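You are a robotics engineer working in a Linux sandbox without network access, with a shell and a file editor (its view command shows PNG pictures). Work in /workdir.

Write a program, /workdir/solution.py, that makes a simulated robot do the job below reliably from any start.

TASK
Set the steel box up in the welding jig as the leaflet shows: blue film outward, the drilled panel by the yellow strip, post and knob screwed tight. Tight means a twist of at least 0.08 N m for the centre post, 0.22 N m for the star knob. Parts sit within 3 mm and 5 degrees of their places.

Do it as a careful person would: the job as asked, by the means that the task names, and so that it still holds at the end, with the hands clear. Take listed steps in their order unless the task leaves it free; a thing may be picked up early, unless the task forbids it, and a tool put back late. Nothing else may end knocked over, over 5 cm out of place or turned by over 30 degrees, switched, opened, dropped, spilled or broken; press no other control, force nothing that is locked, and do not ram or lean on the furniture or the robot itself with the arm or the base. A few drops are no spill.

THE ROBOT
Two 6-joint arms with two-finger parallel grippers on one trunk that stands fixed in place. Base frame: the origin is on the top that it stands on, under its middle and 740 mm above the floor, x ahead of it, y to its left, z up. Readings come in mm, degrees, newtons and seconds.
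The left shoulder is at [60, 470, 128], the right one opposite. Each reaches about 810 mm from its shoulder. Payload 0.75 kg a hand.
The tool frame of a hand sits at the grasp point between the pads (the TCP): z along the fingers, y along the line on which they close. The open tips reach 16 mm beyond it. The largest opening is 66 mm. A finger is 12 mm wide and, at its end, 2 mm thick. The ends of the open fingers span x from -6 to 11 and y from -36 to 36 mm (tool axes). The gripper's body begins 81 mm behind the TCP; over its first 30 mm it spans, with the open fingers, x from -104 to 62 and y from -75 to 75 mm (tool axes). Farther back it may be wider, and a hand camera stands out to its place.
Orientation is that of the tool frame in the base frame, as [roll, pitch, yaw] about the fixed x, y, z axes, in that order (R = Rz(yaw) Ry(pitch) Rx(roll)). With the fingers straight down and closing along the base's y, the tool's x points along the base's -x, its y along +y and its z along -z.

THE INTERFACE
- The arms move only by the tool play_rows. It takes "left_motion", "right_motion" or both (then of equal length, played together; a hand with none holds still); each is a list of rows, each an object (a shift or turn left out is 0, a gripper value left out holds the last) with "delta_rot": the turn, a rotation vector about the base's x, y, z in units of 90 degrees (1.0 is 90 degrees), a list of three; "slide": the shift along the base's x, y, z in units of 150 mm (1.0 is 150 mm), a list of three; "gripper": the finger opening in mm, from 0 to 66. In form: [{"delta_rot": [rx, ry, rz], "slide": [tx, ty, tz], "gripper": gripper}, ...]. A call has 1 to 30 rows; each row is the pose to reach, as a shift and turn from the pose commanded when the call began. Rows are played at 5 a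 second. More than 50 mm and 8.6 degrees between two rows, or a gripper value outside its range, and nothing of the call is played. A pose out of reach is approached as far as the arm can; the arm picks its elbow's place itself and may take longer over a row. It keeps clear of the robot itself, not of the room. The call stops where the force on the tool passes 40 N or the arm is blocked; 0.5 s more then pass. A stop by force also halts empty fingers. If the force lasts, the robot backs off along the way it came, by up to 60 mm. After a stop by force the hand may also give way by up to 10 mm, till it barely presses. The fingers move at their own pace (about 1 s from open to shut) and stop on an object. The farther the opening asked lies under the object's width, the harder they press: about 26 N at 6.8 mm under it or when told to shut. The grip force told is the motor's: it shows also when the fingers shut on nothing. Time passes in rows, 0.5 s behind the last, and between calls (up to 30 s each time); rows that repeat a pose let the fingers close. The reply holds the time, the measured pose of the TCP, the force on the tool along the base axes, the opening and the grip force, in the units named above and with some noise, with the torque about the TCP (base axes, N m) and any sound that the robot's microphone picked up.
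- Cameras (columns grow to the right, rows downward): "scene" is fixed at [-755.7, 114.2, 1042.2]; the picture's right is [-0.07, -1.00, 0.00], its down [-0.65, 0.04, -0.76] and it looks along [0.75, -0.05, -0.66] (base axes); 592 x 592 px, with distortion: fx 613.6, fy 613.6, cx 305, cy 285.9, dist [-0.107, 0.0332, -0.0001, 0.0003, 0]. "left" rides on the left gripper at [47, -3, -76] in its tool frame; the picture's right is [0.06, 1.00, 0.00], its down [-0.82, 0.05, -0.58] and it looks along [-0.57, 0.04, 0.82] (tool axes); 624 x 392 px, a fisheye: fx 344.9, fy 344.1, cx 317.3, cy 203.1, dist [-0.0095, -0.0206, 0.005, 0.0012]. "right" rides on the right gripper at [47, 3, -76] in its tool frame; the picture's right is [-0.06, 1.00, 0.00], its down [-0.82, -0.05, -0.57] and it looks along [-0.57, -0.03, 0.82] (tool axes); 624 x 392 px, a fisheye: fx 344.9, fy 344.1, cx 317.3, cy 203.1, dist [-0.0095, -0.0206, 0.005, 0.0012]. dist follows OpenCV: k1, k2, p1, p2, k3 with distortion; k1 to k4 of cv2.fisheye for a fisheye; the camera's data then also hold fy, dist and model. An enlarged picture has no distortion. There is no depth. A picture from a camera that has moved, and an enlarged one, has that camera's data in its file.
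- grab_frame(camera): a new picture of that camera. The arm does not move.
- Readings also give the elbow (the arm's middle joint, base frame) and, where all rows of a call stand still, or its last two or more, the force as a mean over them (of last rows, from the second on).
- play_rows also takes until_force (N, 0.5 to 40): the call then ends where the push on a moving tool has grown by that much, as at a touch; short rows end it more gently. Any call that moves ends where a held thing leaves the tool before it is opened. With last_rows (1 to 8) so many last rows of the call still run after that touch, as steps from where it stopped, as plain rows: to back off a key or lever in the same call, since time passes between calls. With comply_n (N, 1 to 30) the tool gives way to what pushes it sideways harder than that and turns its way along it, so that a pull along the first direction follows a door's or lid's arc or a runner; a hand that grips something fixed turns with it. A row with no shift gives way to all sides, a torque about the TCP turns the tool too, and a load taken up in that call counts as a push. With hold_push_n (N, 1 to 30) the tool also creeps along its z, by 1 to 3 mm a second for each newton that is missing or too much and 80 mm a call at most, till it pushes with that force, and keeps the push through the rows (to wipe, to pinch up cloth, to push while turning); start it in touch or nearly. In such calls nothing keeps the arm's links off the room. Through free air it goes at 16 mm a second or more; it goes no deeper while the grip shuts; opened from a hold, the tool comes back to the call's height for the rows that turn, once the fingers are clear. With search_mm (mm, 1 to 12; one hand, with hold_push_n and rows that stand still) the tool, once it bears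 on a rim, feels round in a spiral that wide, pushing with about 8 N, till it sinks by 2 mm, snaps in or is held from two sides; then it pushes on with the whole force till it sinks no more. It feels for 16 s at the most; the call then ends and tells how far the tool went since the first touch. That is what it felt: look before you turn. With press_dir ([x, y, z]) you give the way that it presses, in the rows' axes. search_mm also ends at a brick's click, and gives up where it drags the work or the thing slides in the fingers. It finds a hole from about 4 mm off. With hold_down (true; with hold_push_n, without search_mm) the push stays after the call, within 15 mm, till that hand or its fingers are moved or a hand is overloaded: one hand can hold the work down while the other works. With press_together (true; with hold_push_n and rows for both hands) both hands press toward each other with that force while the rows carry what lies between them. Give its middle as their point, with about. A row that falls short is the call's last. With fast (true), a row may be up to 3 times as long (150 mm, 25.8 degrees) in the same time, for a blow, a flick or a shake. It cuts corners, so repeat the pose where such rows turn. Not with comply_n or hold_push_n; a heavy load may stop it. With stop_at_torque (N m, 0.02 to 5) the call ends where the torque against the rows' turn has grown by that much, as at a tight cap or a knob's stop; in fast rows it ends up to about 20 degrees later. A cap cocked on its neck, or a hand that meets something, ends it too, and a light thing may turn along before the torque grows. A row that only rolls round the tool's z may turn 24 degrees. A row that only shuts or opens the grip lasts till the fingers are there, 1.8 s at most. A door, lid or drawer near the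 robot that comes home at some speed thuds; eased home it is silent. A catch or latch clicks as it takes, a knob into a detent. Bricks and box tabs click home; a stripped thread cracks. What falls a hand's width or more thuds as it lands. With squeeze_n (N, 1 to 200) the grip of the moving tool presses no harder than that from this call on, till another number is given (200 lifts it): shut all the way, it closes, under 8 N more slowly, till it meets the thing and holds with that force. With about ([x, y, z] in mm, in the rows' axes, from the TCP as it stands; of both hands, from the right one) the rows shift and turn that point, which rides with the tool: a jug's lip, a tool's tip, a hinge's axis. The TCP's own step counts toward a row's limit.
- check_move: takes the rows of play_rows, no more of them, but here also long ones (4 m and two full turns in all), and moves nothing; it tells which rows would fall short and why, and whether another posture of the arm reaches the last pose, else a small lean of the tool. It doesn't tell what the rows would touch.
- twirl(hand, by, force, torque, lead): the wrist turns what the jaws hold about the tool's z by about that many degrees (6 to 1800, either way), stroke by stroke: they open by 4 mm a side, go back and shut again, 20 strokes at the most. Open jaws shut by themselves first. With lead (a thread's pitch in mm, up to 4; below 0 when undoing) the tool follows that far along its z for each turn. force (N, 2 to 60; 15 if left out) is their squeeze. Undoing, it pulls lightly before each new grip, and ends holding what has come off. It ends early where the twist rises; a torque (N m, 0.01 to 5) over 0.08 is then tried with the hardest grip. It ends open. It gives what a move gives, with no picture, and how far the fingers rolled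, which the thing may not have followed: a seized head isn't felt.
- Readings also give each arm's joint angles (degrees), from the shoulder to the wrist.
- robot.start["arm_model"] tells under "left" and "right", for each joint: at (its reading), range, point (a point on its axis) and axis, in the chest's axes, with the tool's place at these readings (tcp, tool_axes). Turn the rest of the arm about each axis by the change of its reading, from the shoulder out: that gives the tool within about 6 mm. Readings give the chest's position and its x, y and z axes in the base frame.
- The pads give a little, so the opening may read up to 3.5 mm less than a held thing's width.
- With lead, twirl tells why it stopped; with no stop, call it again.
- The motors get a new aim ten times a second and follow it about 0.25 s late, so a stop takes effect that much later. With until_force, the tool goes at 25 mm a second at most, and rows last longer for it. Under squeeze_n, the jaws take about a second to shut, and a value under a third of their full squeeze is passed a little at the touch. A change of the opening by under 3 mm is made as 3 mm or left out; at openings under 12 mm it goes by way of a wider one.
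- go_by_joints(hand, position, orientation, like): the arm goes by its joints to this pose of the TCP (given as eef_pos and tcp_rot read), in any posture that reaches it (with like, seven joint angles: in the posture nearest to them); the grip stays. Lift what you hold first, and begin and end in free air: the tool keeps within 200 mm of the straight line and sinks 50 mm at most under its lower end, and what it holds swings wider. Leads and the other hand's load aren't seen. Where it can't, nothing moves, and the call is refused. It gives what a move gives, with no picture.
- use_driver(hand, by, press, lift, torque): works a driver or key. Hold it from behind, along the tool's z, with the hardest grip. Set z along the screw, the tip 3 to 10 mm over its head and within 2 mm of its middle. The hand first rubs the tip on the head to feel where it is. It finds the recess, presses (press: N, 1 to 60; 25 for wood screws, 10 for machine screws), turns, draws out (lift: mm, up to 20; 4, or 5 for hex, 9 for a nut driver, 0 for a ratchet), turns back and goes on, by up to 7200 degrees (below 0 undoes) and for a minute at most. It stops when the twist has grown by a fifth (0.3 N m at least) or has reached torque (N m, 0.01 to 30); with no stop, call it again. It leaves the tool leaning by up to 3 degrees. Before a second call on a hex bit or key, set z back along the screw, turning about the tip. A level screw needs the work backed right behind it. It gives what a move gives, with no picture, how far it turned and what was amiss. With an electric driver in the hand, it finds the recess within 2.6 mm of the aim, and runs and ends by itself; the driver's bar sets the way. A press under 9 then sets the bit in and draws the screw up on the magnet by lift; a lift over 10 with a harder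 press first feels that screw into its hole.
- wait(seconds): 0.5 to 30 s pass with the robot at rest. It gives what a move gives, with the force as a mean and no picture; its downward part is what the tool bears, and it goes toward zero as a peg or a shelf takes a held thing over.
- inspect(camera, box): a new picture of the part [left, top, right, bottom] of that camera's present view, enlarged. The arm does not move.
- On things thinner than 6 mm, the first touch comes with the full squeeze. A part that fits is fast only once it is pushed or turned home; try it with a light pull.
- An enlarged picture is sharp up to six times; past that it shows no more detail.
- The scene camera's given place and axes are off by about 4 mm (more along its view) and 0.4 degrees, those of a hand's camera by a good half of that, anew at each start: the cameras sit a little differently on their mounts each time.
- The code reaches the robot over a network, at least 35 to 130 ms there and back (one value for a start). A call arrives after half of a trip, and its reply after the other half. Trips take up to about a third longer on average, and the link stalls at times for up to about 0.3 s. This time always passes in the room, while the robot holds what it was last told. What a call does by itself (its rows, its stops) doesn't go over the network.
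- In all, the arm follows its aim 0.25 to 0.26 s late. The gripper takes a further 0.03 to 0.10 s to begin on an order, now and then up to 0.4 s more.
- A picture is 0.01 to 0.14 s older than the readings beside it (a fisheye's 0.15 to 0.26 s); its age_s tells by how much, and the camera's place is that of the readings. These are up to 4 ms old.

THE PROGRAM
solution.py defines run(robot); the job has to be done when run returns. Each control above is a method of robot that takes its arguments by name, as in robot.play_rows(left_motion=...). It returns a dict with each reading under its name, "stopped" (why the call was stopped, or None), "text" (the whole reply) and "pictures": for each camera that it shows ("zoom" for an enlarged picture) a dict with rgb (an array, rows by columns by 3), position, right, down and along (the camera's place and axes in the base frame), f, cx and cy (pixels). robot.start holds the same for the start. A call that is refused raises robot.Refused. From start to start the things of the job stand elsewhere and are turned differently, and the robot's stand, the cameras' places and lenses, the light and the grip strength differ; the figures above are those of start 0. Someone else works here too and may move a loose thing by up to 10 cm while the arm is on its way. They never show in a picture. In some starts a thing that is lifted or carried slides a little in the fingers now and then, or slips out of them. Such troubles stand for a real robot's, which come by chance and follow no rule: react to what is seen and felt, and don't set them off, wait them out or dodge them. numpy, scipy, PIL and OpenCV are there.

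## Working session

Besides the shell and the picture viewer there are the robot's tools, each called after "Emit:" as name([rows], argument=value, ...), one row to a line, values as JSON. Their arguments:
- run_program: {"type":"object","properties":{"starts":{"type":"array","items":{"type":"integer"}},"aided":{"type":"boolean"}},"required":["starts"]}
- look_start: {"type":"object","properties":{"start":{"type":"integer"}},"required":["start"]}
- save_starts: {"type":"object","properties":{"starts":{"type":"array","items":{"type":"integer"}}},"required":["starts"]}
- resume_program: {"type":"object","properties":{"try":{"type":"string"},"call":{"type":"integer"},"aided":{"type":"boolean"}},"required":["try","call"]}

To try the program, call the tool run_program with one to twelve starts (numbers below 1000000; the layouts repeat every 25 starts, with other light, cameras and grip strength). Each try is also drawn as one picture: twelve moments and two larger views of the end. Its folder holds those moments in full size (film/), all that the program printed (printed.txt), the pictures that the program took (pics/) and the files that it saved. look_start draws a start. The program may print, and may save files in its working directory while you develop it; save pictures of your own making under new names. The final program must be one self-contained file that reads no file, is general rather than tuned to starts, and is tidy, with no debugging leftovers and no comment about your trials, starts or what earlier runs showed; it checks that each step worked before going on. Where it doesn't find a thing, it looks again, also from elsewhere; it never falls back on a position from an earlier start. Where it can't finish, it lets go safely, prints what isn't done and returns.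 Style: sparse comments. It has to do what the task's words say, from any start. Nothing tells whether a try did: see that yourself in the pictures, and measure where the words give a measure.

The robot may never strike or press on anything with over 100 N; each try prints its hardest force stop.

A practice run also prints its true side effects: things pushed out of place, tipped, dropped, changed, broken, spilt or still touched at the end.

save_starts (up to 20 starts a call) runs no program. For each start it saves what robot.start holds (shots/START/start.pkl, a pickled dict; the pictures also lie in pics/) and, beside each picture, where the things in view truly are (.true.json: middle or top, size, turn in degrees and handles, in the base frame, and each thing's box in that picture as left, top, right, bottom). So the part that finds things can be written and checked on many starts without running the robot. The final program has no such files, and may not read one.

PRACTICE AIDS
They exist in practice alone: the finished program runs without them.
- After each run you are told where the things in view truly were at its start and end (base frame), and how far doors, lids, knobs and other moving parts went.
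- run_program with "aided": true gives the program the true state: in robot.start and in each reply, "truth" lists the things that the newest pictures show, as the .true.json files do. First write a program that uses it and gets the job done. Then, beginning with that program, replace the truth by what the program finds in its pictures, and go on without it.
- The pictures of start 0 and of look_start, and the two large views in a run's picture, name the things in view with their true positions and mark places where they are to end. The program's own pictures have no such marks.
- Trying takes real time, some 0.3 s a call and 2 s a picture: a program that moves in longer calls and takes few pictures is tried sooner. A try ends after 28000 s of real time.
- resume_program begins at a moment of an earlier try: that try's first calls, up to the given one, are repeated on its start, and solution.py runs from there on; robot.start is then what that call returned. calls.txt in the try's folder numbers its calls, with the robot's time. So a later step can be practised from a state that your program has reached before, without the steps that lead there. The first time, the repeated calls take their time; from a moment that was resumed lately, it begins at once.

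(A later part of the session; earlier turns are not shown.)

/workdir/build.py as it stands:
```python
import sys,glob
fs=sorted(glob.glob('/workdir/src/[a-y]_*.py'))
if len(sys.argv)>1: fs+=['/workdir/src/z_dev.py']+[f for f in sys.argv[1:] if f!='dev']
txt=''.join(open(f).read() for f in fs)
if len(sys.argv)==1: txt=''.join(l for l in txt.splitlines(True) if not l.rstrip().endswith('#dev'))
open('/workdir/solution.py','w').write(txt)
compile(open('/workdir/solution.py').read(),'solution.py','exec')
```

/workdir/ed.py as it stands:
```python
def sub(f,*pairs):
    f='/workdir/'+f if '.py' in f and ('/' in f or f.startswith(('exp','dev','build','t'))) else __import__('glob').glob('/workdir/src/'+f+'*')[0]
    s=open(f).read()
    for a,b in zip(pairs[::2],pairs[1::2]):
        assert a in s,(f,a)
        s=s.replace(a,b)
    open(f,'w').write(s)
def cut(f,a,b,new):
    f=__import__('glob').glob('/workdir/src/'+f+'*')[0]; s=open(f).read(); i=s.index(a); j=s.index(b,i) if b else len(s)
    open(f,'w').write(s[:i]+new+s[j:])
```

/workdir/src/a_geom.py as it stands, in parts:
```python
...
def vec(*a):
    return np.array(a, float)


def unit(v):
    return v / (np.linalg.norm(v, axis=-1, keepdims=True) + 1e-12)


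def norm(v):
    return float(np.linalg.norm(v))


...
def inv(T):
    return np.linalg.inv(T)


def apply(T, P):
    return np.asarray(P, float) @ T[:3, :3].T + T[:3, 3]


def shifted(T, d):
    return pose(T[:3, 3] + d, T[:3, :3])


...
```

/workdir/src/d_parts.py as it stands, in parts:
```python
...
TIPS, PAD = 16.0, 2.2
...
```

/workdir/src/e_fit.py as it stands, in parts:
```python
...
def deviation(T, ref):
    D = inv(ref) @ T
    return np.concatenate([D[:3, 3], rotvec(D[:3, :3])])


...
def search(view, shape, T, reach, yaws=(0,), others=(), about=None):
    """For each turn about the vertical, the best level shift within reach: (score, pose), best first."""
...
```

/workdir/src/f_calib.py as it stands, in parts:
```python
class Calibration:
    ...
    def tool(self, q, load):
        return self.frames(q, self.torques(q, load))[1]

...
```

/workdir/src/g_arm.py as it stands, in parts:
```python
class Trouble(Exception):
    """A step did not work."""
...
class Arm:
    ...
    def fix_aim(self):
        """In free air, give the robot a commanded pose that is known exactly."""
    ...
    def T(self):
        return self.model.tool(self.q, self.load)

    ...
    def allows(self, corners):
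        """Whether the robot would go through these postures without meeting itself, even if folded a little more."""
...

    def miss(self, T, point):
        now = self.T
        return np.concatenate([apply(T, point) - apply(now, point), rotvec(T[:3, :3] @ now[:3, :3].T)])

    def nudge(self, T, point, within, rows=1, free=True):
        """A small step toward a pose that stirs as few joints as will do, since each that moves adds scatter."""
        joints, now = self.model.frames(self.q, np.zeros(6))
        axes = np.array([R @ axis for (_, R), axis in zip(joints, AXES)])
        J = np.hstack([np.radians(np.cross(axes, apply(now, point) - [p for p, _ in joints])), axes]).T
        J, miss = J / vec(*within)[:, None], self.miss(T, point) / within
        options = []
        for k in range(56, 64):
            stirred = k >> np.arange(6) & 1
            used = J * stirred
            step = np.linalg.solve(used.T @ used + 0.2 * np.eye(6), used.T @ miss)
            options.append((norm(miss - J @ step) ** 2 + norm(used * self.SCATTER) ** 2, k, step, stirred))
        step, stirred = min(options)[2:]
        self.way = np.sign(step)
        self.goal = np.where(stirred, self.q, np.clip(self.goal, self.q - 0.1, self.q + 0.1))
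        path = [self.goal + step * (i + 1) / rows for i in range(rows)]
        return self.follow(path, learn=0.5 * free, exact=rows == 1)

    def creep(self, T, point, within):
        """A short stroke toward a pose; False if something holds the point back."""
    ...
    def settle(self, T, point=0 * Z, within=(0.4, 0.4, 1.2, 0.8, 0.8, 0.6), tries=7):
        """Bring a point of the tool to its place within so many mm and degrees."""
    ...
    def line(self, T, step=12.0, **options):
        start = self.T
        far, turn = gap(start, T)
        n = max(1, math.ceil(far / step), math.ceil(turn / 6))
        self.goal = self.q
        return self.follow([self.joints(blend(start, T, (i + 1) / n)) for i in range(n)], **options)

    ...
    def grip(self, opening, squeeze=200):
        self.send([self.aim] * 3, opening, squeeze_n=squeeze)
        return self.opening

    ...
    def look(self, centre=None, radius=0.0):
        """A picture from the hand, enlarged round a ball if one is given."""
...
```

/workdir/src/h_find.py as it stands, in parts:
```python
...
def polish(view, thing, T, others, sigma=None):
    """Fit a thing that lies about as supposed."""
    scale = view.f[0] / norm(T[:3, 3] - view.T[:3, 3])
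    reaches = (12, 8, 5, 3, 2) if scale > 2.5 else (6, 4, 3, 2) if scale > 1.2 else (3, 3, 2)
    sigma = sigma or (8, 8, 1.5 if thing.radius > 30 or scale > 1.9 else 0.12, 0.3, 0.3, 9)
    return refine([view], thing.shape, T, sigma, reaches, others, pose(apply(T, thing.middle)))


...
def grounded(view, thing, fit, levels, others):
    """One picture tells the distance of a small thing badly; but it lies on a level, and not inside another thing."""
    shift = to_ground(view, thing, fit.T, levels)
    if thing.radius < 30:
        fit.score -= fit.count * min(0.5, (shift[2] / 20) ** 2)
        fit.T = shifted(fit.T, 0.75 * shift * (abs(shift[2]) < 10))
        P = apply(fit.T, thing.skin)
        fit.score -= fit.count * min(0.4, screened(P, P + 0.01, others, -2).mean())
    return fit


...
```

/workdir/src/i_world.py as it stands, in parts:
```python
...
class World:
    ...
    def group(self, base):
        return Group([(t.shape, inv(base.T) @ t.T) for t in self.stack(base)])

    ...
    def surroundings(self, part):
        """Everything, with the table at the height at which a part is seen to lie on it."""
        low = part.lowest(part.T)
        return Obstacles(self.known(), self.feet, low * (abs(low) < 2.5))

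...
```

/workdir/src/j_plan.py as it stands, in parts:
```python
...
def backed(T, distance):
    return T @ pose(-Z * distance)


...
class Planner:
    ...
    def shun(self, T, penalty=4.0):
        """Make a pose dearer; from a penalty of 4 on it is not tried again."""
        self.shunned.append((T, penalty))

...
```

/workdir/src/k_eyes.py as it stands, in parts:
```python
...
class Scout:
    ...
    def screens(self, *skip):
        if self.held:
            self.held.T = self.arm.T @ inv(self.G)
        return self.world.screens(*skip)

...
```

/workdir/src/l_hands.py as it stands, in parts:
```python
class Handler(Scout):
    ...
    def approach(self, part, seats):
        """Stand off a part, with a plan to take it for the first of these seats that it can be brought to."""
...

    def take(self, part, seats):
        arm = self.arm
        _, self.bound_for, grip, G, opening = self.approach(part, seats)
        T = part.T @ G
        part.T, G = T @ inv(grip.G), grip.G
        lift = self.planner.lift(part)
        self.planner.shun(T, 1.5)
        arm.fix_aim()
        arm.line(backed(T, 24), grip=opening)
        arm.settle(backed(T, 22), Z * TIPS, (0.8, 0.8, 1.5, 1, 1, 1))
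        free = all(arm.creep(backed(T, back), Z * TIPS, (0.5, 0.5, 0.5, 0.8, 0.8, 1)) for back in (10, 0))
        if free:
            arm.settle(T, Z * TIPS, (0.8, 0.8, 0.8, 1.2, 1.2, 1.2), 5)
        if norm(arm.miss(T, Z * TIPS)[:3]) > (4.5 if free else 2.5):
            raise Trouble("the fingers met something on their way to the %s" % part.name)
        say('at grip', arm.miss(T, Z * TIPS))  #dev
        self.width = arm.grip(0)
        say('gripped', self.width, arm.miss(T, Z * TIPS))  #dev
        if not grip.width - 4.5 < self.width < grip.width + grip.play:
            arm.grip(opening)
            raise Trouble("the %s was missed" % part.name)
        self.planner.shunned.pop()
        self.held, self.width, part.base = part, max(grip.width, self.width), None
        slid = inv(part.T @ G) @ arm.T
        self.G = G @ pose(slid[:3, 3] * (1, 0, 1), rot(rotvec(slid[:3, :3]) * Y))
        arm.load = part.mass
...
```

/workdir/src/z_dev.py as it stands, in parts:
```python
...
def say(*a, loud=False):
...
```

```bash
cd /workdir; python3 - <<'E'
from ed import *
sub('h_find', '''        fit.T = shifted(fit.T, 0.75 * shift * (abs(shift[2]) < 10))
''', '''        steep = unit(apply(fit.T, thing.middle) - view.T[:3, 3])[2] ** 2
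        fit.T = shifted(fit.T, shift * steep / (steep + 0.3) * (abs(shift[2]) < 10))
''')
sub('i_world', '''low * (abs(low) < 2.5))''', '''max(low, -4) * (low < 2.5))''')
sub('g_arm', '''    def miss(self, T, point):
        now = self.T
''', '''    def miss(self, T, point, step=0):
        now = self.model.tool(self.q + step, self.load)
''', '''        J, miss = J / vec(*within)[:, None], self.miss(T, point) / within
        options = []
        for k in range(56, 64):
            stirred = k >> np.arange(6) & 1
            used = J * stirred
            step = np.linalg.solve(used.T @ used + 0.2 * np.eye(6), used.T @ miss)
            options.append((norm(miss - J @ step) ** 2 + norm(used * self.SCATTER) ** 2, k, step, stirred))
''', '''        options = []
        for k in range(56, 64):
            stirred, step = k >> np.arange(6) & 1, np.zeros(6)
            used = J * stirred / vec(*within)[:, None]
            for _ in range(2):
                step += np.linalg.solve(used.T @ used + 0.2 * np.eye(6), used.T @ (self.miss(T, point, step) / within) - 0.2 * step)
            cost = norm(self.miss(T, point, step) / within) ** 2 + norm(used * self.SCATTER) ** 2 + 0.2 * norm(step) ** 2
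            options.append((cost, k, step, stirred))
''')
E
grep -n "to_ground" src/*.py
```

```text
src/h_find.py:117:def to_ground(view, thing, T, levels):
src/h_find.py:125:    shift = to_ground(view, thing, fit.T, levels)
src/h_find.py:139:        T = shifted(resting.T, to_ground(view, thing, resting.T, levels))
src/k_eyes.py:232:                    shift = to_ground(view, thing, thing.T, levels)
```

```bash
cd /workdir; python3 - <<'E'
from ed import *
sub('g_arm', ''' + 0.2 * norm(step) ** 2
            options.append((cost, k, step, stirred))''', '''
            options.append((cost, k, step, stirred))''')
E
cat > t79.py <<'E'
import glob,re,math
rows=[]
for f in sorted(glob.glob('runs/03[3-9]*/say.txt')+glob.glob('runs/04*/say.txt')):
    lines=open(f).read().splitlines()
    for i,l in enumerate(lines):
        m=re.search(r'plan (washer|purge ring|star knob)\(.*lean (\d+).*\[(.*)\]',l)
        if m:
            q=list(map(float,m.group(3).split()))
            if q[2]<38:
                out=[]
                for k in lines[i+1:i+25]:
                    if ' plan ' in k or 'TROUBLE' in k: out=[]; break
                    if 'at grip' in k or 'gripped' in k: out.append(k.split(' ',2)[2].split(']')[0][:26])
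                    if 'in hand' in k: out.append(k.split(' ',2)[2]); break
                if out: rows.append((q[2],f.split('/')[1],'lean',m.group(2),out))
for r in sorted(rows): print(*r)
E
python3 t79.py
```

```text
19.4 040_start6 lean 52 ['at grip [0.1 -0.1 -0.9 -0.', 'gripped 40.90 [0.4 -0.3 -1', 'in hand purge ring 0.87 170 [-1.3 -0.0 2.8 -0.3 0.7 0.3]']
21.5 033_start17 lean 57 ['at grip [0.1 -0.5 -0.4 -0.', 'gripped 28.20 [1.3 0.5 0.3', 'in hand washer 0.80 99 [-0.5 -0.1 -0.3 0.3 -0.5 -0.5]']
21.7 035_start42 lean 57 ['at grip [0.4 -0.8 0.8 -0.0', 'gripped 27.90 [1.2 -0.4 1.', 'in hand washer 0.83 106 [2.1 -0.2 4.7 0.1 2.3 -0.2]']
25.3 035_start36 lean 52 ['at grip [0.2 -0.4 -2.0 -0.', 'gripped 28.80 [1.0 0.5 -1.', 'in hand washer 0.88 109 [-3.0 -0.1 -1.3 0.2 -2.1 -0.3]']
25.6 040_start21 lean 57 ['at grip [-0.6 0.7 2.0 0.1 ', 'gripped 19.20 [0.3 0.8 1.8', 'in hand star knob 0.57 71 [-0.2 0.1 0.2 2.8 -0.0 2.4]']
27.6 037_start50 lean 45 ['at grip [0.5 0.1 0.7 0.2 0', 'gripped 28.10 [0.2 1.2 0.1', 'in hand washer 0.88 110 [-0.4 -0.0 -0.3 -0.1 -0.4 0.1]']
28.1 041_start75 lean 45 ['at grip [0.1 -0.5 -0.5 -0.', 'gripped 28.20 [-0.2 -0.5 -', 'in hand washer 0.81 104 [0.8 0.2 -1.5 0.5 -0.1 -0.5]']
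28.4 034_start25 lean 45 ['at grip [0.9 0.5 -0.5 -0.3', 'gripped 28.40 [0.8 0.4 -0.', 'in hand washer 0.87 111 [-0.4 -0.2 -0.2 0.0 -0.3 -0.0]']
31.8 033_start15 lean 45 ['at grip [0.4 0.1 -0.5 0.1 ', 'gripped 41.10 [-0.1 -0.1 -', 'in hand purge ring 0.80 165 [0.0 -0.1 -0.2 0.3 -0.3 -0.3]']
32.9 037_start22 lean 45 ['at grip [0.6 0.3 0.4 0.8 1', 'gripped 41.00 [-0.0 1.3 -0', 'in hand purge ring 0.85 171 [-0.1 -0.3 0.4 -0.4 0.2 0.4]']
33.2 042_start97 lean 45 ['at grip [1.8 -0.1 -1.3 0.4', 'gripped 40.80 [1.6 -0.3 -1', 'in hand purge ring 0.84 169 [0.4 -0.0 -0.3 -0.0 -0.3 0.0]']
34.0 037_start22 lean 37 ['at grip [0.6 0.7 0.5 0.0 -', 'gripped 28.70 [0.7 1.2 0.6', 'in hand washer 0.77 89 [0.2 0.1 0.9 0.7 -3.8 0.6]']
34.0 042_start97 lean 37 ['at grip [0.2 -0.1 0.5 -0.2', 'gripped 28.80 [-0.2 -0.6 -', 'in hand washer 0.73 67 [0.5 0.2 0.3 1.1 0.1 0.9]']
34.7 037_start23 lean 0 ['at grip [-0.1 0.6 -0.3 -0.', 'gripped 38.50 [1.0 0.2 -0.', 'in hand star knob 0.81 103 [2.0 -0.1 2.0 -0.0 -16.9 -0.3]']
34.7 041_start86 lean 45 ['at grip [0.9 0.3 -1.0 -0.0', 'gripped 41.50 [1.0 0.4 -1.', 'in hand purge ring 0.76 158 [0.4 -0.1 -0.3 -0.3 -0.1 0.3]']
34.8 037_start23 lean 0 ['at grip [-0.1 -0.7 -0.7 0.', 'gripped 38.50 [0.4 -0.7 -0', 'in hand star knob 0.77 98 [2.2 -0.2 2.3 -0.1 -16.0 -0.1]']
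35.2 042_start98 lean 37 ['at grip [0.6 -0.4 -0.9 0.1', 'gripped 41.00 [0.6 -0.4 -1', 'in hand purge ring 0.79 158 [0.0 -0.1 -0.2 -0.6 -0.4 0.4]']
35.3 041_start84 lean 31 ['at grip [-0.3 -0.9 -0.6 -0', 'gripped 28.20 [0.4 -0.2 -0', 'in hand washer 0.67 60 [0.8 -0.1 1.1 0.1 -6.9 -0.0]']
35.6 035_start36 lean 45 ['at grip [0.5 -0.1 0.2 0.1 ', 'gripped 41.00 [0.3 0.5 -0.', 'in hand purge ring 0.77 158 [0.3 -0.0 -2.7 0.2 -0.3 -0.2]']
35.7 035_start33 lean 22 ['at grip [-1.1 0.2 -2.7 0.2', 'gripped 28.60 [-1.0 0.1 -2', 'in hand washer 0.73 67 [-0.4 -0.3 -0.2 0.8 -0.2 0.3]']
35.9 035_start27 lean 22 ['at grip [0.7 -0.6 -0.2 -0.', 'gripped 28.30 [0.6 -1.2 0.', 'in hand washer 0.85 76 [-0.6 -0.0 -0.3 0.1 -0.2 0.0]']
35.9 038_start23 lean 0 ['at grip [-0.2 0.2 -0.2 0.0', 'gripped 38.50 [1.2 -0.6 0.', 'in hand star knob 0.72 108 [-2.1 -0.1 1.9 -0.2 -1.3 -0.2]']
36.2 037_start23 lean 0 ['at grip [-0.1 -0.4 -0.1 -0', 'gripped 38.50 [-0.2 -0.3 -', 'in hand star knob 0.81 104 [3.1 -0.2 1.5 -0.5 -15.7 0.3]']
36.3 037_start23 lean 37 ['at grip [0.9 -0.1 0.6 0.0 ', 'gripped 40.90 [0.6 0.1 0.3', 'in hand purge ring 0.81 161 [-1.1 -0.1 1.5 -0.5 0.5 0.4]']
36.6 035_start38 lean 14 ['at grip [0.8 0.6 0.5 0.7 0', 'gripped 38.50 [1.2 -0.1 1.', 'in hand star knob 0.74 106 [0.6 -0.4 1.8 -0.6 -0.5 -0.5]']
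36.6 042_start88 lean 14 ['at grip [0.1 -0.1 -0.0 0.6', 'gripped 38.60 [1.3 0.1 1.0', 'in hand star knob 0.80 132 [1.5 -0.3 3.4 -0.5 1.8 0.7]']
36.7 041_start86 lean 52 ['at grip [0.6 0.0 -1.3 0.5 ', 'gripped 28.10 [0.6 -0.2 -1', 'in hand washer 0.86 110 [-0.7 0.2 1.6 1.3 -0.7 -1.8]']
36.8 033_start13 lean 14 ['at grip [0.4 -0.0 0.5 1.1 ', 'gripped 38.40 [1.9 -0.5 2.', 'in hand star knob 0.79 128 [-0.6 -0.1 2.2 -0.8 0.6 0.1]']
36.8 038_start23 lean 37 ['at grip [0.2 -0.3 0.2 0.1 ', 'gripped 40.90 [1.3 -1.1 0.', 'in hand purge ring 0.82 163 [-0.6 -0.1 0.7 -0.1 0.5 0.1]']
36.9 037_start39 lean 45 ['at grip [0.4 -0.6 -0.9 0.1', 'gripped 38.70 [0.7 -0.1 -0', 'in hand star knob 0.65 142 [-0.5 0.3 0.2 0.7 0.2 -0.2]']
37.0 037_start23 lean 0 ['at grip [0.3 -0.4 -0.7 -0.', 'gripped 38.50 [0.3 -0.4 -0', 'in hand star knob 0.82 104 [3.0 -0.1 2.2 -0.2 -16.4 -0.2]']
37.2 042_start90 lean 37 ['at grip [-0.7 0.5 -0.1 0.3', 'gripped 40.30 [-1.4 0.3 -0', 'in hand purge ring 0.81 162 [-1.1 -0.5 -0.1 -0.7 -0.3 0.6]']
37.3 037_start23 lean 36 ['at grip [-0.3 -0.1 -0.6 0.', 'gripped 38.40 [0.4 -0.5 -2', 'in hand star knob 0.82 123 [-0.4 -0.1 1.0 -0.9 0.2 -0.6]']
37.6 035_start40 lean 37 ['at grip [0.8 0.2 1.2 0.4 0', 'gripped 40.20 [-0.1 0.4 0.', 'in hand purge ring 0.85 166 [-0.4 -0.1 -0.1 -0.0 0.2 0.0]']
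37.7 033_start14 lean 44 ['at grip [0.7 -0.3 -1.1 -0.', 'gripped 38.50 [0.0 -0.1 -2', 'in hand star knob 0.74 149 [-0.7 -0.1 0.1 0.1 -0.2 0.3]']
37.7 033_start19 lean 15 ['at grip [-0.0 -0.6 -0.2 -0', 'gripped 38.50 [0.4 -0.5 -0', 'in hand star knob 0.95 87 [-0.1 -0.2 1.2 -0.1 -3.0 0.2]']
37.9 033_start7 lean 15 ['at grip [-0.1 0.7 -0.7 0.6', 'gripped 28.30 [-0.7 1.3 -0', 'in hand washer 0.79 88 [-0.3 -0.3 0.5 -0.9 1.9 -0.2]']
37.9 042_start89 lean 44 ['at grip [0.7 0.6 -0.4 0.8 ', 'gripped 38.50 [0.9 1.4 -0.', 'in hand star knob 0.67 135 [-2.3 -0.3 3.1 -0.6 -0.7 0.6]']
```

```bash
cd /workdir; python3 - <<'E'
from ed import *
cut('l_hands', '''    def take(self, part, seats):''', '''        self.width = arm.grip(0)
        say('gripped\'''', '''    def close_in(self, part, G, opening):
        """Bring the open fingers round a part."""
        arm, T = self.arm, part.T @ G
        arm.fix_aim()
        arm.line(backed(T, 24), grip=opening)
        arm.settle(backed(T, 22), Z * TIPS, (0.8, 0.8, 1.5, 1, 1, 1))
        free = all(arm.creep(backed(T, back), Z * TIPS, (0.5, 0.5, 0.5, 0.8, 0.8, 1)) for back in (10, 0))
        if free and arm.q[2] < 32 and part.radius < 30:
            # The outstretched arm strays by more than a small part allows.
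            fit = polish(arm.look(), part, part.T, self.screens(part), (3, 3, 2, 0.3, 0.3, 3))
            say('between', fit.share, fit.count, deviation(fit.T @ G, T))  #dev
            part.T = fit.T if fit.share > 0.7 else part.T
            T = part.T @ G
        if free:
            arm.settle(T, Z * TIPS, (0.8, 0.8, 0.8, 1.2, 1.2, 1.2), 5)
        say('at grip', arm.miss(T, Z * TIPS))  #dev
        if norm(arm.miss(T, Z * TIPS)[:3]) > (4.5 if free else 2.5):
            raise Trouble("the fingers met something on their way to the %s" % part.name)

    def take(self, part, seats):
        arm = self.arm
        _, self.bound_for, grip, G, opening = self.approach(part, seats)
        self.planner.shun(part.T @ G, 1.5)
        self.close_in(part, G, opening)
        T = part.T @ G
        part.T, G = T @ inv(grip.G), grip.G
        lift = self.planner.lift(part)
''')
E
sed -n '/def close_in/,/def destination/p' src/l_hands.py | tail -28; cat t70.py; python3 t70.py | grep -i panel
```

```text
        if norm(arm.miss(T, Z * TIPS)[:3]) > (4.5 if free else 2.5):
            raise Trouble("the fingers met something on their way to the %s" % part.name)

    def take(self, part, seats):
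        arm = self.arm
        _, self.bound_for, grip, G, opening = self.approach(part, seats)
        self.planner.shun(part.T @ G, 1.5)
        self.close_in(part, G, opening)
        T = part.T @ G
        part.T, G = T @ inv(grip.G), grip.G
        lift = self.planner.lift(part)
        self.width = arm.grip(0)
        say('gripped', self.width, arm.miss(T, Z * TIPS))  #dev
        if not grip.width - 4.5 < self.width < grip.width + grip.play:
            arm.grip(opening)
            raise Trouble("the %s was missed" % part.name)
        self.planner.shunned.pop()
        self.held, self.width, part.base = part, max(grip.width, self.width), None
        slid = inv(part.T @ G) @ arm.T
        self.G = G @ pose(slid[:3, 3] * (1, 0, 1), rot(rotvec(slid[:3, :3]) * Y))
        arm.load = part.mass
        T = arm.T
        self.clear = T[2, 3] + lift
        if not arm.line(shifted(T, Z * lift), 7):
            raise Trouble("the %s does not come free" % part.name)
        say('lifted', arm.miss(shifted(T, Z * lift), Z * TIPS), arm.opening)  #dev

    def destination(self, seats):
import glob,re
for f in sorted(glob.glob('runs/0[234]*_start*/say.txt')):
    L=open(f).read().splitlines()
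    for i,l in enumerate(L):
        if 'left the tool' in l:
            j=i
            while j>0 and 'gripped' not in L[j]: j-=1
            k=j
            while k>0 and ' plan ' not in L[k]: k-=1
            name=re.search(r'plan ([a-z ]+)',L[k])
            tr=[x.strip() for x in L[i:i+12] if 'TRUTH' in x][:1]
            print(f.split('/')[1], name and name.group(1), 'dt',int(l.split()[0])-int(L[j].split()[0]), re.search(r'row \d+',l).group(0), 'lifted' if any('lifted' in x for x in L[j:i]) else 'lifting', tr)
025_start0 drilled panel dt 1 row 5 lifting []
025_start2 short panel dt 1 row 5 lifting []
025_start2 short panel dt 2 row 5 lifting []
033_start12 short panel dt 1 row 5 lifting []
033_start15 drilled panel dt 1 row 5 lifting []
041_start75 long panel dt 2 row 5 lifting ['TRUTH long side panel [494.0 513.0 45.0] y-62 t2']
041_start79 short panel dt 4 row 7 lifted ['TRUTH short side panel [421.0 464.0 29.0] y-16 t90']
041_start83 short panel dt 2 row 5 lifting ['TRUTH short side panel [351.0 472.0 45.0] y-46 t4']
042_start92 short panel dt 1 row 5 lifting []
```

```bash
cd /workdir; python3 build.py && python3 lint.py && python3 build.py dev
```

```text
undefined names set()
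unknown attributes {'grab_frame', 'go_by_joints', 'check_move', 'inspect', 'wait', '_replace', 'play_rows', 'Refused'}
unused {'wrap'}
```

Emit:
run_program(starts=[91,92,67,45,46,47,48,52,53,54], aided=true)

```text
start 91: the program ran to its end; ended at 1128 s after 747 calls; force stops 0; side effects: none; picture: runs/043_start91/film.png
truly, at the start (base frame, mm): slotted block middle [36.0, 238.0, 14.0], turned -102.0 degrees; drilled side panel middle [475.0, 572.0, 45.0], turned -37.0 degrees; slotted block middle [396.0, 188.0, 14.0], turned 123.0 degrees; short side panel middle [447.0, 535.0, 45.0], turned -37.0 degrees; slotted block middle [241.0, 81.0, 14.0], turned 0.0 degrees; long side panel middle [502.0, 608.0, 45.0], turned -37.0 degrees; slotted block middle [113.0, 161.0, 14.0], turned 100.0 degrees; short side panel middle [420.0, 498.0, 45.0], turned -37.0 degrees; purge ring middle [513.0, 271.0, 13.0], turned 127.0 degrees; top cover middle [166.0, -172.0, 15.0], turned -67.0 degrees; thrust washer middle [727.0, 433.0, 5.0], turned -26.0 degrees; centre post middle [602.0, 445.0, 70.0], turned -126.0 degrees; star knob middle [459.0, 313.0, 15.0], turned 23.0 degrees; panel rack middle [461.0, 553.0, 14.0], turned -127.0 degrees; peg board middle [558.0, 384.0, 12.0], turned -126.0 degrees
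truly, at the end (base frame, mm): drilled side panel middle [243.0, 323.0, 56.0], turned -136.0 degrees; slotted block middle [235.0, 331.0, 30.0], turned -135.0 degrees; short side panel middle [225.0, 233.0, 56.0], turned -46.0 degrees; slotted block middle [218.0, 224.0, 30.0], turned -45.0 degrees; long side panel middle [315.0, 250.0, 56.0], turned 45.0 degrees; slotted block middle [324.0, 242.0, 30.0], turned 45.0 degrees; short side panel middle [333.0, 340.0, 56.0], turned 136.0 degrees; purge ring middle [280.0, 287.0, 23.0], turned -32.0 degrees; top cover middle [278.0, 287.0, 98.0], turned -135.0 degrees; thrust washer middle [279.0, 286.0, 118.0], turned -121.0 degrees; centre post middle [279.0, 286.0, 75.0], turned -109.0 degrees; star knob middle [279.0, 286.0, 135.0], turned 52.0 degrees; leaflet middle [495.0, 44.0, 133.0], turned -137.0 degrees; peg board middle [557.0, 384.0, 12.0], turned -126.0 degrees; panel rack middle [460.0, 553.0, 14.0], turned -127.0 degrees
251 v23 TIGHT centre post 0.12
728 v92 TROUBLE the cover does not go home
1124 v109 TIGHT star knob 0.37
1124 v109 DONE
real 1018 s, sim 1128 s, cpu 155 s, peak 325 MB

start 92: the program ran to its end; ended at 1398 s after 934 calls; force stops 0; side effects: none; picture: runs/043_start92/film.png
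truly, at the start (base frame, mm): slotted block middle [95.0, 178.0, 14.0], turned -44.0 degrees; drilled side panel middle [477.0, 472.0, 45.0], turned -31.0 degrees; slotted block middle [251.0, 17.0, 14.0], turned -115.0 degrees; short side panel middle [453.0, 433.0, 45.0], turned -31.0 degrees; slotted block middle [202.0, 78.0, 14.0], turned -41.0 degrees; long side panel middle [500.0, 512.0, 45.0], turned -31.0 degrees; slotted block middle [115.0, 14.0, 14.0], turned -58.0 degrees; short side panel middle [429.0, 393.0, 45.0], turned -31.0 degrees; purge ring middle [663.0, 273.0, 7.0], turned -152.0 degrees; top cover middle [278.0, -169.0, 15.0], turned -25.0 degrees; thrust washer middle [780.0, 228.0, 5.0], turned 59.0 degrees; centre post middle [656.0, 429.0, 70.0], turned -127.0 degrees; star knob middle [516.0, 247.0, 12.0], turned 86.0 degrees; panel rack middle [465.0, 453.0, 14.0], turned -121.0 degrees
truly, at the end (base frame, mm): slotted block middle [253.0, 189.0, 30.0], turned -44.0 degrees; drilled side panel middle [279.0, 288.0, 56.0], turned -135.0 degrees; slotted block middle [270.0, 296.0, 30.0], turned -135.0 degrees; short side panel middle [261.0, 197.0, 56.0], turned -44.0 degrees; slotted block middle [359.0, 207.0, 30.0], turned 46.0 degrees; slotted block middle [377.0, 313.0, 30.0], turned 135.0 degrees; short side panel middle [369.0, 305.0, 56.0], turned 135.0 degrees; purge ring middle [314.0, 251.0, 23.0], turned 118.0 degrees; top cover middle [315.0, 250.0, 98.0], turned -135.0 degrees; thrust washer middle [315.0, 250.0, 118.0], turned 89.0 degrees; centre post middle [315.0, 251.0, 75.0], turned 97.0 degrees; star knob middle [315.0, 251.0, 135.0], turned -1.0 degrees; leaflet middle [517.0, 50.0, 133.0], turned -135.0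 degrees; panel rack middle [465.0, 452.0, 14.0], turned -121.0 degrees; peg board middle [610.0, 370.0, 12.0], turned -127.0 degrees
268 v24 TIGHT centre post 0.19
460 v45 TROUBLE the slotted block does not show in the fingers
711 v86 TROUBLE the short panel does not go home
744 v93 TROUBLE the short panel does not go home
786 v100 TROUBLE the short panel does not go home
858 v111 TROUBLE the short panel does not go home
1394 v142 TIGHT star knob 0.35
1394 v142 DONE
real 1323 s, sim 1398 s, cpu 258 s, peak 332 MB

start 67: the program ran to its end; ended at 1288 s after 797 calls; force stops 0; side effects: none; picture: runs/043_start67/film.png
truly, at the start (base frame, mm): slotted block middle [95.0, 178.0, 14.0], turned -44.0 degrees; drilled side panel middle [477.0, 472.0, 45.0], turned -31.0 degrees; slotted block middle [251.0, 17.0, 14.0], turned -115.0 degrees; short side panel middle [453.0, 433.0, 45.0], turned -31.0 degrees; slotted block middle [202.0, 78.0, 14.0], turned -41.0 degrees; long side panel middle [500.0, 512.0, 45.0], turned -31.0 degrees; slotted block middle [115.0, 14.0, 14.0], turned -58.0 degrees; short side panel middle [429.0, 393.0, 45.0], turned -31.0 degrees; purge ring middle [663.0, 273.0, 7.0], turned -152.0 degrees; top cover middle [278.0, -169.0, 15.0], turned -25.0 degrees; thrust washer middle [780.0, 228.0, 5.0], turned 59.0 degrees; centre post middle [656.0, 429.0, 70.0], turned -127.0 degrees; star knob middle [516.0, 247.0, 12.0], turned 86.0 degrees; panel rack middle [465.0, 453.0, 14.0], turned -121.0 degrees; peg board middle [611.0, 370.0, 12.0], turned -127.0 degrees
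truly, at the end (base frame, mm): slotted block middle [253.0, 189.0, 30.0], turned -45.0 degrees; drilled side panel middle [279.0, 288.0, 56.0], turned -135.0 degrees; slotted block middle [270.0, 295.0, 30.0], turned -135.0 degrees; short side panel middle [261.0, 197.0, 56.0], turned -45.0 degrees; slotted block middle [359.0, 207.0, 30.0], turned 45.0 degrees; short side panel middle [369.0, 305.0, 56.0], turned 135.0 degrees; top cover middle [314.0, 251.0, 98.0], turned 45.0 degrees; thrust washer middle [315.0, 251.0, 118.0], turned -166.0 degrees; centre post middle [315.0, 251.0, 75.0], turned 99.0 degrees; star knob middle [315.0, 251.0, 135.0], turned -1.0 degrees; leaflet middle [517.0, 50.0, 133.0], turned -135.0 degrees; panel rack middle [465.0, 452.0, 14.0], turned -121.0 degrees; peg board middle [611.0, 370.0, 12.0], turned -127.0 degrees
264 v24 TIGHT centre post 0.22
1284 v108 TIGHT star knob 0.37
1284 v108 DONE
real 1216 s, sim 1288 s, cpu 231 s, peak 333 MB

start 45: the program ran to its end; ended at 1159 s after 746 calls; force stops 0; side effects: none; picture: runs/043_start45/film.png
truly, at the start (base frame, mm): slotted block middle [160.0, 353.0, 14.0], turned 174.0 degrees; drilled side panel middle [458.0, 530.0, 45.0], turned -32.0 degrees; slotted block middle [54.0, 107.0, 14.0], turned 119.0 degrees; short side panel middle [434.0, 491.0, 45.0], turned -32.0 degrees; slotted block middle [108.0, 187.0, 14.0], turned -20.0 degrees; long side panel middle [483.0, 569.0, 45.0], turned -32.0 degrees; slotted block middle [174.0, 10.0, 14.0], turned -138.0 degrees; short side panel middle [410.0, 452.0, 45.0], turned -32.0 degrees; purge ring middle [436.0, 159.0, 7.0], turned -3.0 degrees; top cover middle [243.0, -92.0,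 15.0], turned 134.0 degrees; thrust washer middle [675.0, 437.0, 17.0], turned 13.0 degrees; centre post middle [669.0, 486.0, 70.0], turned -115.0 degrees; star knob middle [655.0, 270.0, 12.0], turned 85.0 degrees; panel rack middle [446.0, 511.0, 14.0], turned -122.0 degrees; peg board middle [637.0, 418.0, 12.0], turned -115.0 degrees
truly, at the end (base frame, mm): slotted block middle [359.0, 206.0, 30.0], turned 45.0 degrees; drilled side panel middle [279.0, 288.0, 56.0], turned -134.0 degrees; slotted block middle [377.0, 313.0, 30.0], turned 135.0 degrees; short side panel middle [368.0, 305.0, 56.0], turned 135.0 degrees; slotted block middle [253.0, 189.0, 30.0], turned -45.0 degrees; long side panel middle [351.0, 215.0, 56.0], turned 45.0 degrees; slotted block middle [271.0, 295.0, 30.0], turned -134.0 degrees; short side panel middle [261.0, 198.0, 56.0], turned -45.0 degrees; top cover middle [314.0, 252.0, 98.0], turned -135.0 degrees; thrust washer middle [314.0, 252.0, 118.0], turned -60.0 degrees; centre post middle [315.0, 251.0, 75.0], turned 111.0 degrees; star knob middle [315.0, 251.0, 135.0], turned -104.0 degrees; leaflet middle [544.0, 22.0, 133.0], turned -135.0 degrees; panel rack middle [446.0, 511.0, 14.0], turned -122.0 degrees; peg board middle [637.0, 418.0, 12.0], turned -115.0 degrees
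260 v24 TIGHT centre post 0.25
1155 v105 TIGHT star knob 0.36
1155 v105 DONE
real 1040 s, sim 1159 s, cpu 164 s, peak 332 MB

start 46: the program ran to its end; ended at 1339 s after 874 calls; force stops 0; side effects: none; picture: runs/043_start46/film.png
truly, at the start (base frame, mm): slotted block middle [508.0, 228.0, 14.0], turned 4.0 degrees; drilled side panel middle [535.0, 498.0, 45.0], turned -42.0 degrees; slotted block middle [57.0, 231.0, 14.0], turned -115.0 degrees; short side panel middle [504.0, 464.0, 45.0], turned -42.0 degrees; slotted block middle [93.0, 135.0, 14.0], turned -132.0 degrees; long side panel middle [567.0, 532.0, 45.0], turned -42.0 degrees; slotted block middle [330.0, 49.0, 14.0], turned 167.0 degrees; short side panel middle [473.0, 430.0, 45.0], turned -42.0 degrees; purge ring middle [688.0, 353.0, 19.0], turned 105.0 degrees; top cover middle [183.0, -69.0, 15.0], turned 112.0 degrees; thrust washer middle [749.0, 549.0, 5.0], turned 77.0 degrees; centre post middle [736.0, 407.0, 70.0], turned -110.0 degrees; star knob middle [698.0, 207.0, 18.0], turned 12.0 degrees; panel rack middle [520.0, 481.0, 14.0], turned -132.0 degrees; leaflet middle [550.0, 28.0, 133.0], turned -135.0 degrees; peg board middle [710.0, 337.0, 12.0], turned -110.0 degrees
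truly, at the end (base frame, mm): drilled side panel middle [278.0, 287.0, 56.0], turned -135.0 degrees; slotted block middle [270.0, 296.0, 30.0], turned -135.0 degrees; short side panel middle [368.0, 304.0, 56.0], turned 135.0 degrees; slotted block middle [377.0, 312.0, 30.0], turned 135.0 degrees; short side panel middle [261.0, 197.0, 56.0], turned -45.0 degrees; top cover middle [316.0, 250.0, 98.0], turned 45.0 degrees; thrust washer middle [315.0, 250.0, 118.0], turned -28.0 degrees; centre post middle [315.0, 251.0, 74.0], turned 121.0 degrees; star knob middle [674.0, 208.0, 18.0], turned 18.0 degrees; peg board middle [710.0, 337.0, 12.0], turned -110.0 degrees; leaflet middle [541.0, 21.0, 133.0], turned -134.0 degrees; panel rack middle [520.0, 481.0, 14.0], turned -132.0 degrees
188 v26 TROUBLE the centre post does not go in
419 v37 TIGHT centre post 0.17
784 v87 TROUBLE the short panel does not go home
809 v94 TROUBLE the short panel does not go home
841 v101 TROUBLE the short panel does not go home
914 v112 TROUBLE the short panel does not go home
1110 v140 TROUBLE the washer does not go home
1173 v146 TROUBLE the star knob cannot be taken where it lies
1250 v150 TROUBLE there is no way to the place of the star knob
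1253 v151 TROUBLE there is no way to the place of the star knob
1257 v152 TROUBLE there is no way to the place of the star knob
1261 v153 TROUBLE there is no way to the place of the star knob
1268 v154 TROUBLE there is no way to the place of the star knob
1276 v155 TROUBLE there is no way to the place of the star knob
1284 v156 TROUBLE there is no way to the place of the star knob
1292 v157 TROUBLE there is no way to the place of the star knob
1300 v158 TROUBLE there is no way to the place of the star knob
1308 v159 TROUBLE there is no way to the place of the star knob
1316 v160 TROUBLE there is no way to the place of the star knob
Not finished: the star knob cannot be brought to its place
real 1303 s, sim 1339 s, cpu 329 s, peak 329 MB

start 47: the program ran to its end; ended at 1298 s after 873 calls; force stops 0; side effects: none; picture: runs/043_start47/film.png
truly, at the start (base frame, mm): slotted block middle [329.0, -18.0, 14.0], turned 132.0 degrees; drilled side panel middle [458.0, 575.0, 45.0], turned -32.0 degrees; slotted block middle [116.0, 154.0, 14.0], turned -162.0 degrees; short side panel middle [433.0, 536.0, 45.0], turned -32.0 degrees; slotted block middle [463.0, 158.0, 14.0], turned -47.0 degrees; long side panel middle [482.0, 614.0, 45.0], turned -32.0 degrees; slotted block middle [121.0, 29.0, 14.0], turned -157.0 degrees; short side panel middle [409.0, 497.0, 45.0], turned -32.0 degrees; purge ring middle [776.0, 381.0, 7.0], turned -50.0 degrees; top cover middle [197.0, -112.0, 15.0], turned 50.0 degrees; thrust washer middle [753.0, 586.0, 5.0], turned -3.0 degrees; centre post middle [625.0, 477.0, 70.0], turned -113.0 degrees; star knob middle [651.0, 322.0, 12.0], turned -177.0 degrees; panel rack middle [446.0, 556.0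, 14.0], turned -122.0 degrees; leaflet middle [600.0, 72.0, 133.0], turned -133.0 degrees; peg board middle [596.0, 408.0, 12.0], turned -113.0 degrees
truly, at the end (base frame, mm): slotted block middle [288.0, 225.0, 30.0], turned -45.0 degrees; drilled side panel middle [314.0, 323.0, 56.0], turned -136.0 degrees; slotted block middle [306.0, 331.0, 30.0], turned -135.0 degrees; short side panel middle [296.0, 233.0, 56.0], turned -45.0 degrees; slotted block middle [394.0, 242.0, 30.0], turned 46.0 degrees; slotted block middle [412.0, 348.0, 30.0], turned 135.0 degrees; short side panel middle [404.0, 340.0, 56.0], turned 135.0 degrees; top cover middle [351.0, 287.0, 98.0], turned 45.0 degrees; thrust washer middle [350.0, 287.0, 118.0], turned -64.0 degrees; centre post middle [350.0, 286.0, 75.0], turned 112.0 degrees; star knob middle [350.0, 286.0, 135.0], turned 8.0 degrees; leaflet middle [600.0, 72.0, 133.0], turned -133.0 degrees; peg board middle [595.0, 408.0, 12.0], turned -112.0 degrees; panel rack middle [445.0, 555.0, 14.0], turned -122.0 degrees
265 v25 TIGHT centre post 0.16
1294 v113 TIGHT star knob 0.37
1294 v113 DONE
real 1091 s, sim 1298 s, cpu 168 s, peak 340 MB

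start 48: the program ran to its end; ended at 1191 s after 371 calls; force stops 0; side effects: none; picture: runs/043_start48/film.png
truly, at the start (base frame, mm): slotted block middle [112.0, 258.0, 14.0], turned -35.0 degrees; drilled side panel middle [454.0, 570.0, 45.0], turned -41.0 degrees; slotted block middle [225.0, 380.0, 14.0], turned -104.0 degrees; short side panel middle [424.0, 536.0, 45.0], turned -41.0 degrees; slotted block middle [227.0, 69.0, 14.0], turned 99.0 degrees; long side panel middle [484.0, 605.0, 45.0], turned -41.0 degrees; slotted block middle [411.0, 126.0, 14.0], turned 42.0 degrees; short side panel middle [394.0, 501.0, 45.0], turned -41.0 degrees; purge ring middle [745.0, 332.0, 7.0], turned -158.0 degrees; top cover middle [83.0, -123.0, 15.0], turned -124.0 degrees; thrust washer middle [529.0, 485.0, 14.0], turned 160.0 degrees; centre post middle [613.0, 518.0, 70.0], turned -135.0 degrees; star knob middle [471.0, 378.0, 18.0], turned -31.0 degrees; panel rack middle [439.0, 553.0, 14.0], turned -131.0 degrees; peg board middle [560.0, 465.0, 12.0], turned -135.0 degrees
truly, at the end (base frame, mm): slotted block middle [112.0, 258.0, 14.0], turned -35.0 degrees; drilled side panel middle [454.0, 570.0, 45.0], turned -41.0 degrees; slotted block middle [225.0, 380.0, 14.0], turned -104.0 degrees; short side panel middle [424.0, 536.0, 45.0], turned -41.0 degrees; slotted block middle [227.0, 69.0, 14.0], turned 99.0 degrees; long side panel middle [484.0, 605.0, 45.0], turned -41.0 degrees; slotted block middle [411.0, 126.0, 14.0], turned 42.0 degrees; short side panel middle [394.0, 501.0, 45.0], turned -41.0 degrees; purge ring middle [836.0, 311.0, 7.0], turned -158.0 degrees; top cover middle [83.0,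 -123.0, 15.0], turned -124.0 degrees; thrust washer middle [528.0, 485.0, 14.0], turned 158.0 degrees; centre post middle [315.0, 251.0, 74.0], turned 89.0 degrees; star knob middle [471.0, 378.0, 18.0], turned -31.0 degrees; peg board middle [560.0, 465.0, 12.0], turned -135.0 degrees; panel rack middle [439.0, 553.0, 14.0], turned -131.0 degrees
266 v24 TIGHT centre post 0.15
317 v28 TROUBLE the purge ring cannot be taken where it lies
400 v33 TROUBLE the purge ring cannot be taken where it lies
481 v38 TROUBLE the purge ring cannot be taken where it lies
561 v43 TROUBLE the purge ring cannot be taken where it lies
637 v48 TROUBLE the purge ring cannot be taken where it lies
711 v53 TROUBLE the purge ring cannot be taken where it lies
784 v58 TROUBLE the purge ring cannot be taken where it lies
857 v63 TROUBLE the purge ring cannot be taken where it lies
930 v68 TROUBLE the purge ring cannot be taken where it lies
1004 v73 TROUBLE the purge ring cannot be taken where it lies
1080 v78 TROUBLE the purge ring cannot be taken where it lies
1154 v83 TROUBLE the purge ring cannot be taken where it lies
Not finished: the purge ring cannot be brought to its place
real 1646 s, sim 1191 s, cpu 720 s, peak 333 MB

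start 52: the program ran to its end; ended at 1196 s after 774 calls; force stops 0; side effects: none; picture: runs/043_start52/film.png
truly, at the start (base frame, mm): slotted block middle [143.0, 144.0, 14.0], turned 154.0 degrees; drilled side panel middle [471.0, 532.0, 45.0], turned -51.0 degrees; slotted block middle [143.0, 330.0, 14.0], turned -62.0 degrees; short side panel middle [435.0, 503.0, 45.0], turned -51.0 degrees; slotted block middle [350.0, 53.0, 14.0], turned 105.0 degrees; long side panel middle [507.0, 561.0, 45.0], turned -51.0 degrees; slotted block middle [256.0, 4.0, 14.0], turned -145.0 degrees; short side panel middle [399.0, 474.0, 45.0], turned -51.0 degrees; purge ring middle [597.0, 296.0, 19.0], turned 17.0 degrees; top cover middle [151.0, -164.0, 15.0], turned 131.0 degrees; thrust washer middle [706.0, 468.0, 5.0], turned 83.0 degrees; centre post middle [636.0, 364.0, 70.0], turned -133.0 degrees; star knob middle [517.0, 197.0, 12.0], turned 18.0 degrees; panel rack middle [453.0, 517.0, 14.0], turned -141.0 degrees; peg board middle [585.0, 309.0, 12.0], turned -133.0 degrees
truly, at the end (base frame, mm): slotted block middle [377.0, 313.0, 30.0], turned 136.0 degrees; drilled side panel middle [279.0, 287.0, 56.0], turned -135.0 degrees; slotted block middle [253.0, 189.0, 30.0], turned -45.0 degrees; short side panel middle [261.0, 197.0, 56.0], turned -45.0 degrees; slotted block middle [359.0, 207.0, 30.0], turned 44.0 degrees; long side panel middle [351.0, 215.0, 56.0], turned 44.0 degrees; slotted block middle [271.0, 295.0, 30.0], turned -135.0 degrees; short side panel middle [369.0, 304.0, 56.0], turned 135.0 degrees; top cover middle [314.0, 250.0, 98.0], turned -136.0 degrees; thrust washer middle [315.0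, 251.0, 118.0], turned -10.0 degrees; centre post middle [315.0, 251.0, 75.0], turned 108.0 degrees; star knob middle [315.0, 251.0, 135.0], turned 166.0 degrees; peg board middle [585.0, 309.0, 12.0], turned -133.0 degrees; leaflet middle [511.0, -26.0, 133.0], turned -137.0 degrees; panel rack middle [452.0, 517.0, 14.0], turned -141.0 degrees
277 v24 TIGHT centre post 0.16
427 v40 TROUBLE the arm was stopped on its way
1191 v106 TIGHT star knob 0.60
1191 v106 DONE
real 956 s, sim 1196 s, cpu 128 s, peak 330 MB

start 53: the program ran to its end; ended at 1425 s after 1169 calls; force stops 0; side effects: none; picture: runs/043_start53/film.png
truly, at the start (base frame, mm): slotted block middle [98.0, 278.0, 14.0], turned -42.0 degrees; drilled side panel middle [451.0, 522.0, 45.0], turned -13.0 degrees; slotted block middle [109.0, -14.0, 14.0], turned 42.0 degrees; short side panel middle [441.0, 477.0, 45.0], turned -13.0 degrees; slotted block middle [330.0, 13.0, 14.0], turned 176.0 degrees; long side panel middle [462.0, 566.0, 45.0], turned -13.0 degrees; slotted block middle [45.0, 168.0, 14.0], turned -44.0 degrees; short side panel middle [431.0, 432.0, 45.0], turned -13.0 degrees; purge ring middle [619.0, 539.0, 7.0], turned 156.0 degrees; top cover middle [38.0, -165.0, 15.0], turned 126.0 degrees; thrust washer middle [453.0, 154.0, 5.0], turned 62.0 degrees; centre post middle [647.0, 306.0, 70.0], turned -137.0 degrees; star knob middle [489.0, 210.0, 16.0], turned 136.0 degrees; panel rack middle [446.0, 499.0, 14.0], turned -103.0 degrees; peg board middle [592.0, 255.0, 12.0], turned -137.0 degrees
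truly, at the end (base frame, mm): slotted block middle [342.0, 278.0, 30.0], turned 135.0 degrees; drilled side panel middle [244.0, 252.0, 56.0], turned -135.0 degrees; slotted block middle [217.0, 154.0, 30.0], turned -45.0 degrees; short side panel middle [442.0, 478.0, 45.0], turned -13.0 degrees; slotted block middle [235.0, 259.0, 30.0], turned -135.0 degrees; long side panel middle [476.0, 452.0, 41.0], turned -14.0 degrees; slotted block middle [324.0, 171.0, 30.0], turned 45.0 degrees; short side panel middle [431.0, 432.0, 45.0], turned -13.0 degrees; purge ring middle [279.0, 216.0, 23.0], turned 80.0 degrees; top cover middle [38.0, -165.0, 15.0], turned 126.0 degrees; thrust washer middle [453.0, 154.0, 5.0], turned 62.0 degrees; centre post middle [279.0, 216.0, 74.0], turned 102.0 degrees; star knob middle [489.0, 210.0, 16.0], turned 135.0 degrees; panel rack middle [446.0, 499.0, 14.0], turned -103.0 degrees; peg board middle [592.0, 255.0, 12.0], turned -137.0 degrees
256 v24 TIGHT centre post 0.23
530 v59 TROUBLE the arm was stopped on its way
611 v83 TROUBLE the long panel is not to be found
691 v107 TROUBLE the long panel is not to be found
771 v131 TROUBLE the long panel is not to be found
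851 v155 TROUBLE the long panel is not to be found
930 v179 TROUBLE the long panel is not to be found
1010 v203 TROUBLE the long panel is not to be found
1090 v227 TROUBLE the long panel is not to be found
1169 v251 TROUBLE the long panel is not to be found
1248 v275 TROUBLE the long panel is not to be found
1328 v299 TROUBLE the long panel is not to be found
1408 v323 TROUBLE the long panel is not to be found
Not finished: the long panel cannot be brought to its place
real 1122 s, sim 1425 s, cpu 154 s, peak 434 MB

start 54: the program ran to its end; ended at 1266 s after 839 calls; force stops 0; side effects: none; picture: runs/043_start54/film.png
truly, at the start (base frame, mm): slotted block middle [415.0, 94.0, 14.0], turned -9.0 degrees; drilled side panel middle [436.0, 515.0, 45.0], turned -15.0 degrees; slotted block middle [132.0, 108.0, 14.0], turned -178.0 degrees; short side panel middle [425.0, 470.0, 45.0], turned -15.0 degrees; slotted block middle [91.0, 268.0, 14.0], turned -124.0 degrees; long side panel middle [448.0, 559.0, 45.0], turned -15.0 degrees; slotted block middle [287.0, 26.0, 14.0], turned 46.0 degrees; short side panel middle [413.0, 426.0, 45.0], turned -15.0 degrees; purge ring middle [477.0, 160.0, 7.0], turned -47.0 degrees; top cover middle [239.0, -116.0, 15.0], turned 153.0 degrees; thrust washer middle [707.0, 299.0, 5.0], turned -58.0 degrees; centre post middle [624.0, 491.0, 70.0], turned -108.0 degrees; star knob middle [544.0, 264.0, 12.0], turned 147.0 degrees; panel rack middle [430.0, 492.0, 14.0], turned -105.0 degrees; peg board middle [601.0, 420.0, 12.0], turned -108.0 degrees
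truly, at the end (base frame, mm): slotted block middle [271.0, 295.0, 30.0], turned -135.0 degrees; drilled side panel middle [279.0, 287.0, 56.0], turned -135.0 degrees; slotted block middle [377.0, 313.0, 30.0], turned 135.0 degrees; short side panel middle [261.0, 198.0, 56.0], turned -45.0 degrees; slotted block middle [358.0, 207.0, 30.0], turned 46.0 degrees; long side panel middle [350.0, 215.0, 56.0], turned 45.0 degrees; slotted block middle [253.0, 189.0, 30.0], turned -45.0 degrees; short side panel middle [369.0, 305.0, 56.0], turned 135.0 degrees; purge ring middle [314.0, 251.0, 23.0], turned 119.0 degrees; top cover middle [313.0, 250.0, 98.0], turned -136.0 degrees; thrust washer middle [314.0, 251.0, 118.0], turned -166.0 degrees; centre post middle [315.0, 251.0, 75.0], turned 124.0 degrees; star knob middle [315.0, 251.0, 135.0], turned 38.0 degrees; panel rack middle [430.0, 492.0, 14.0], turned -104.0 degrees; leaflet middle [567.0, 30.0, 133.0], turned -136.0 degrees; peg board middle [601.0, 419.0, 12.0], turned -108.0 degrees
260 v24 TIGHT centre post 0.14
342 v30 TROUBLE the slotted block was missed
805 v95 TROUBLE the cover does not go home
1262 v115 TIGHT star knob 0.42
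1262 v115 DONE
real 1254 s, sim 1266 s, cpu 234 s, peak 329 MB
```

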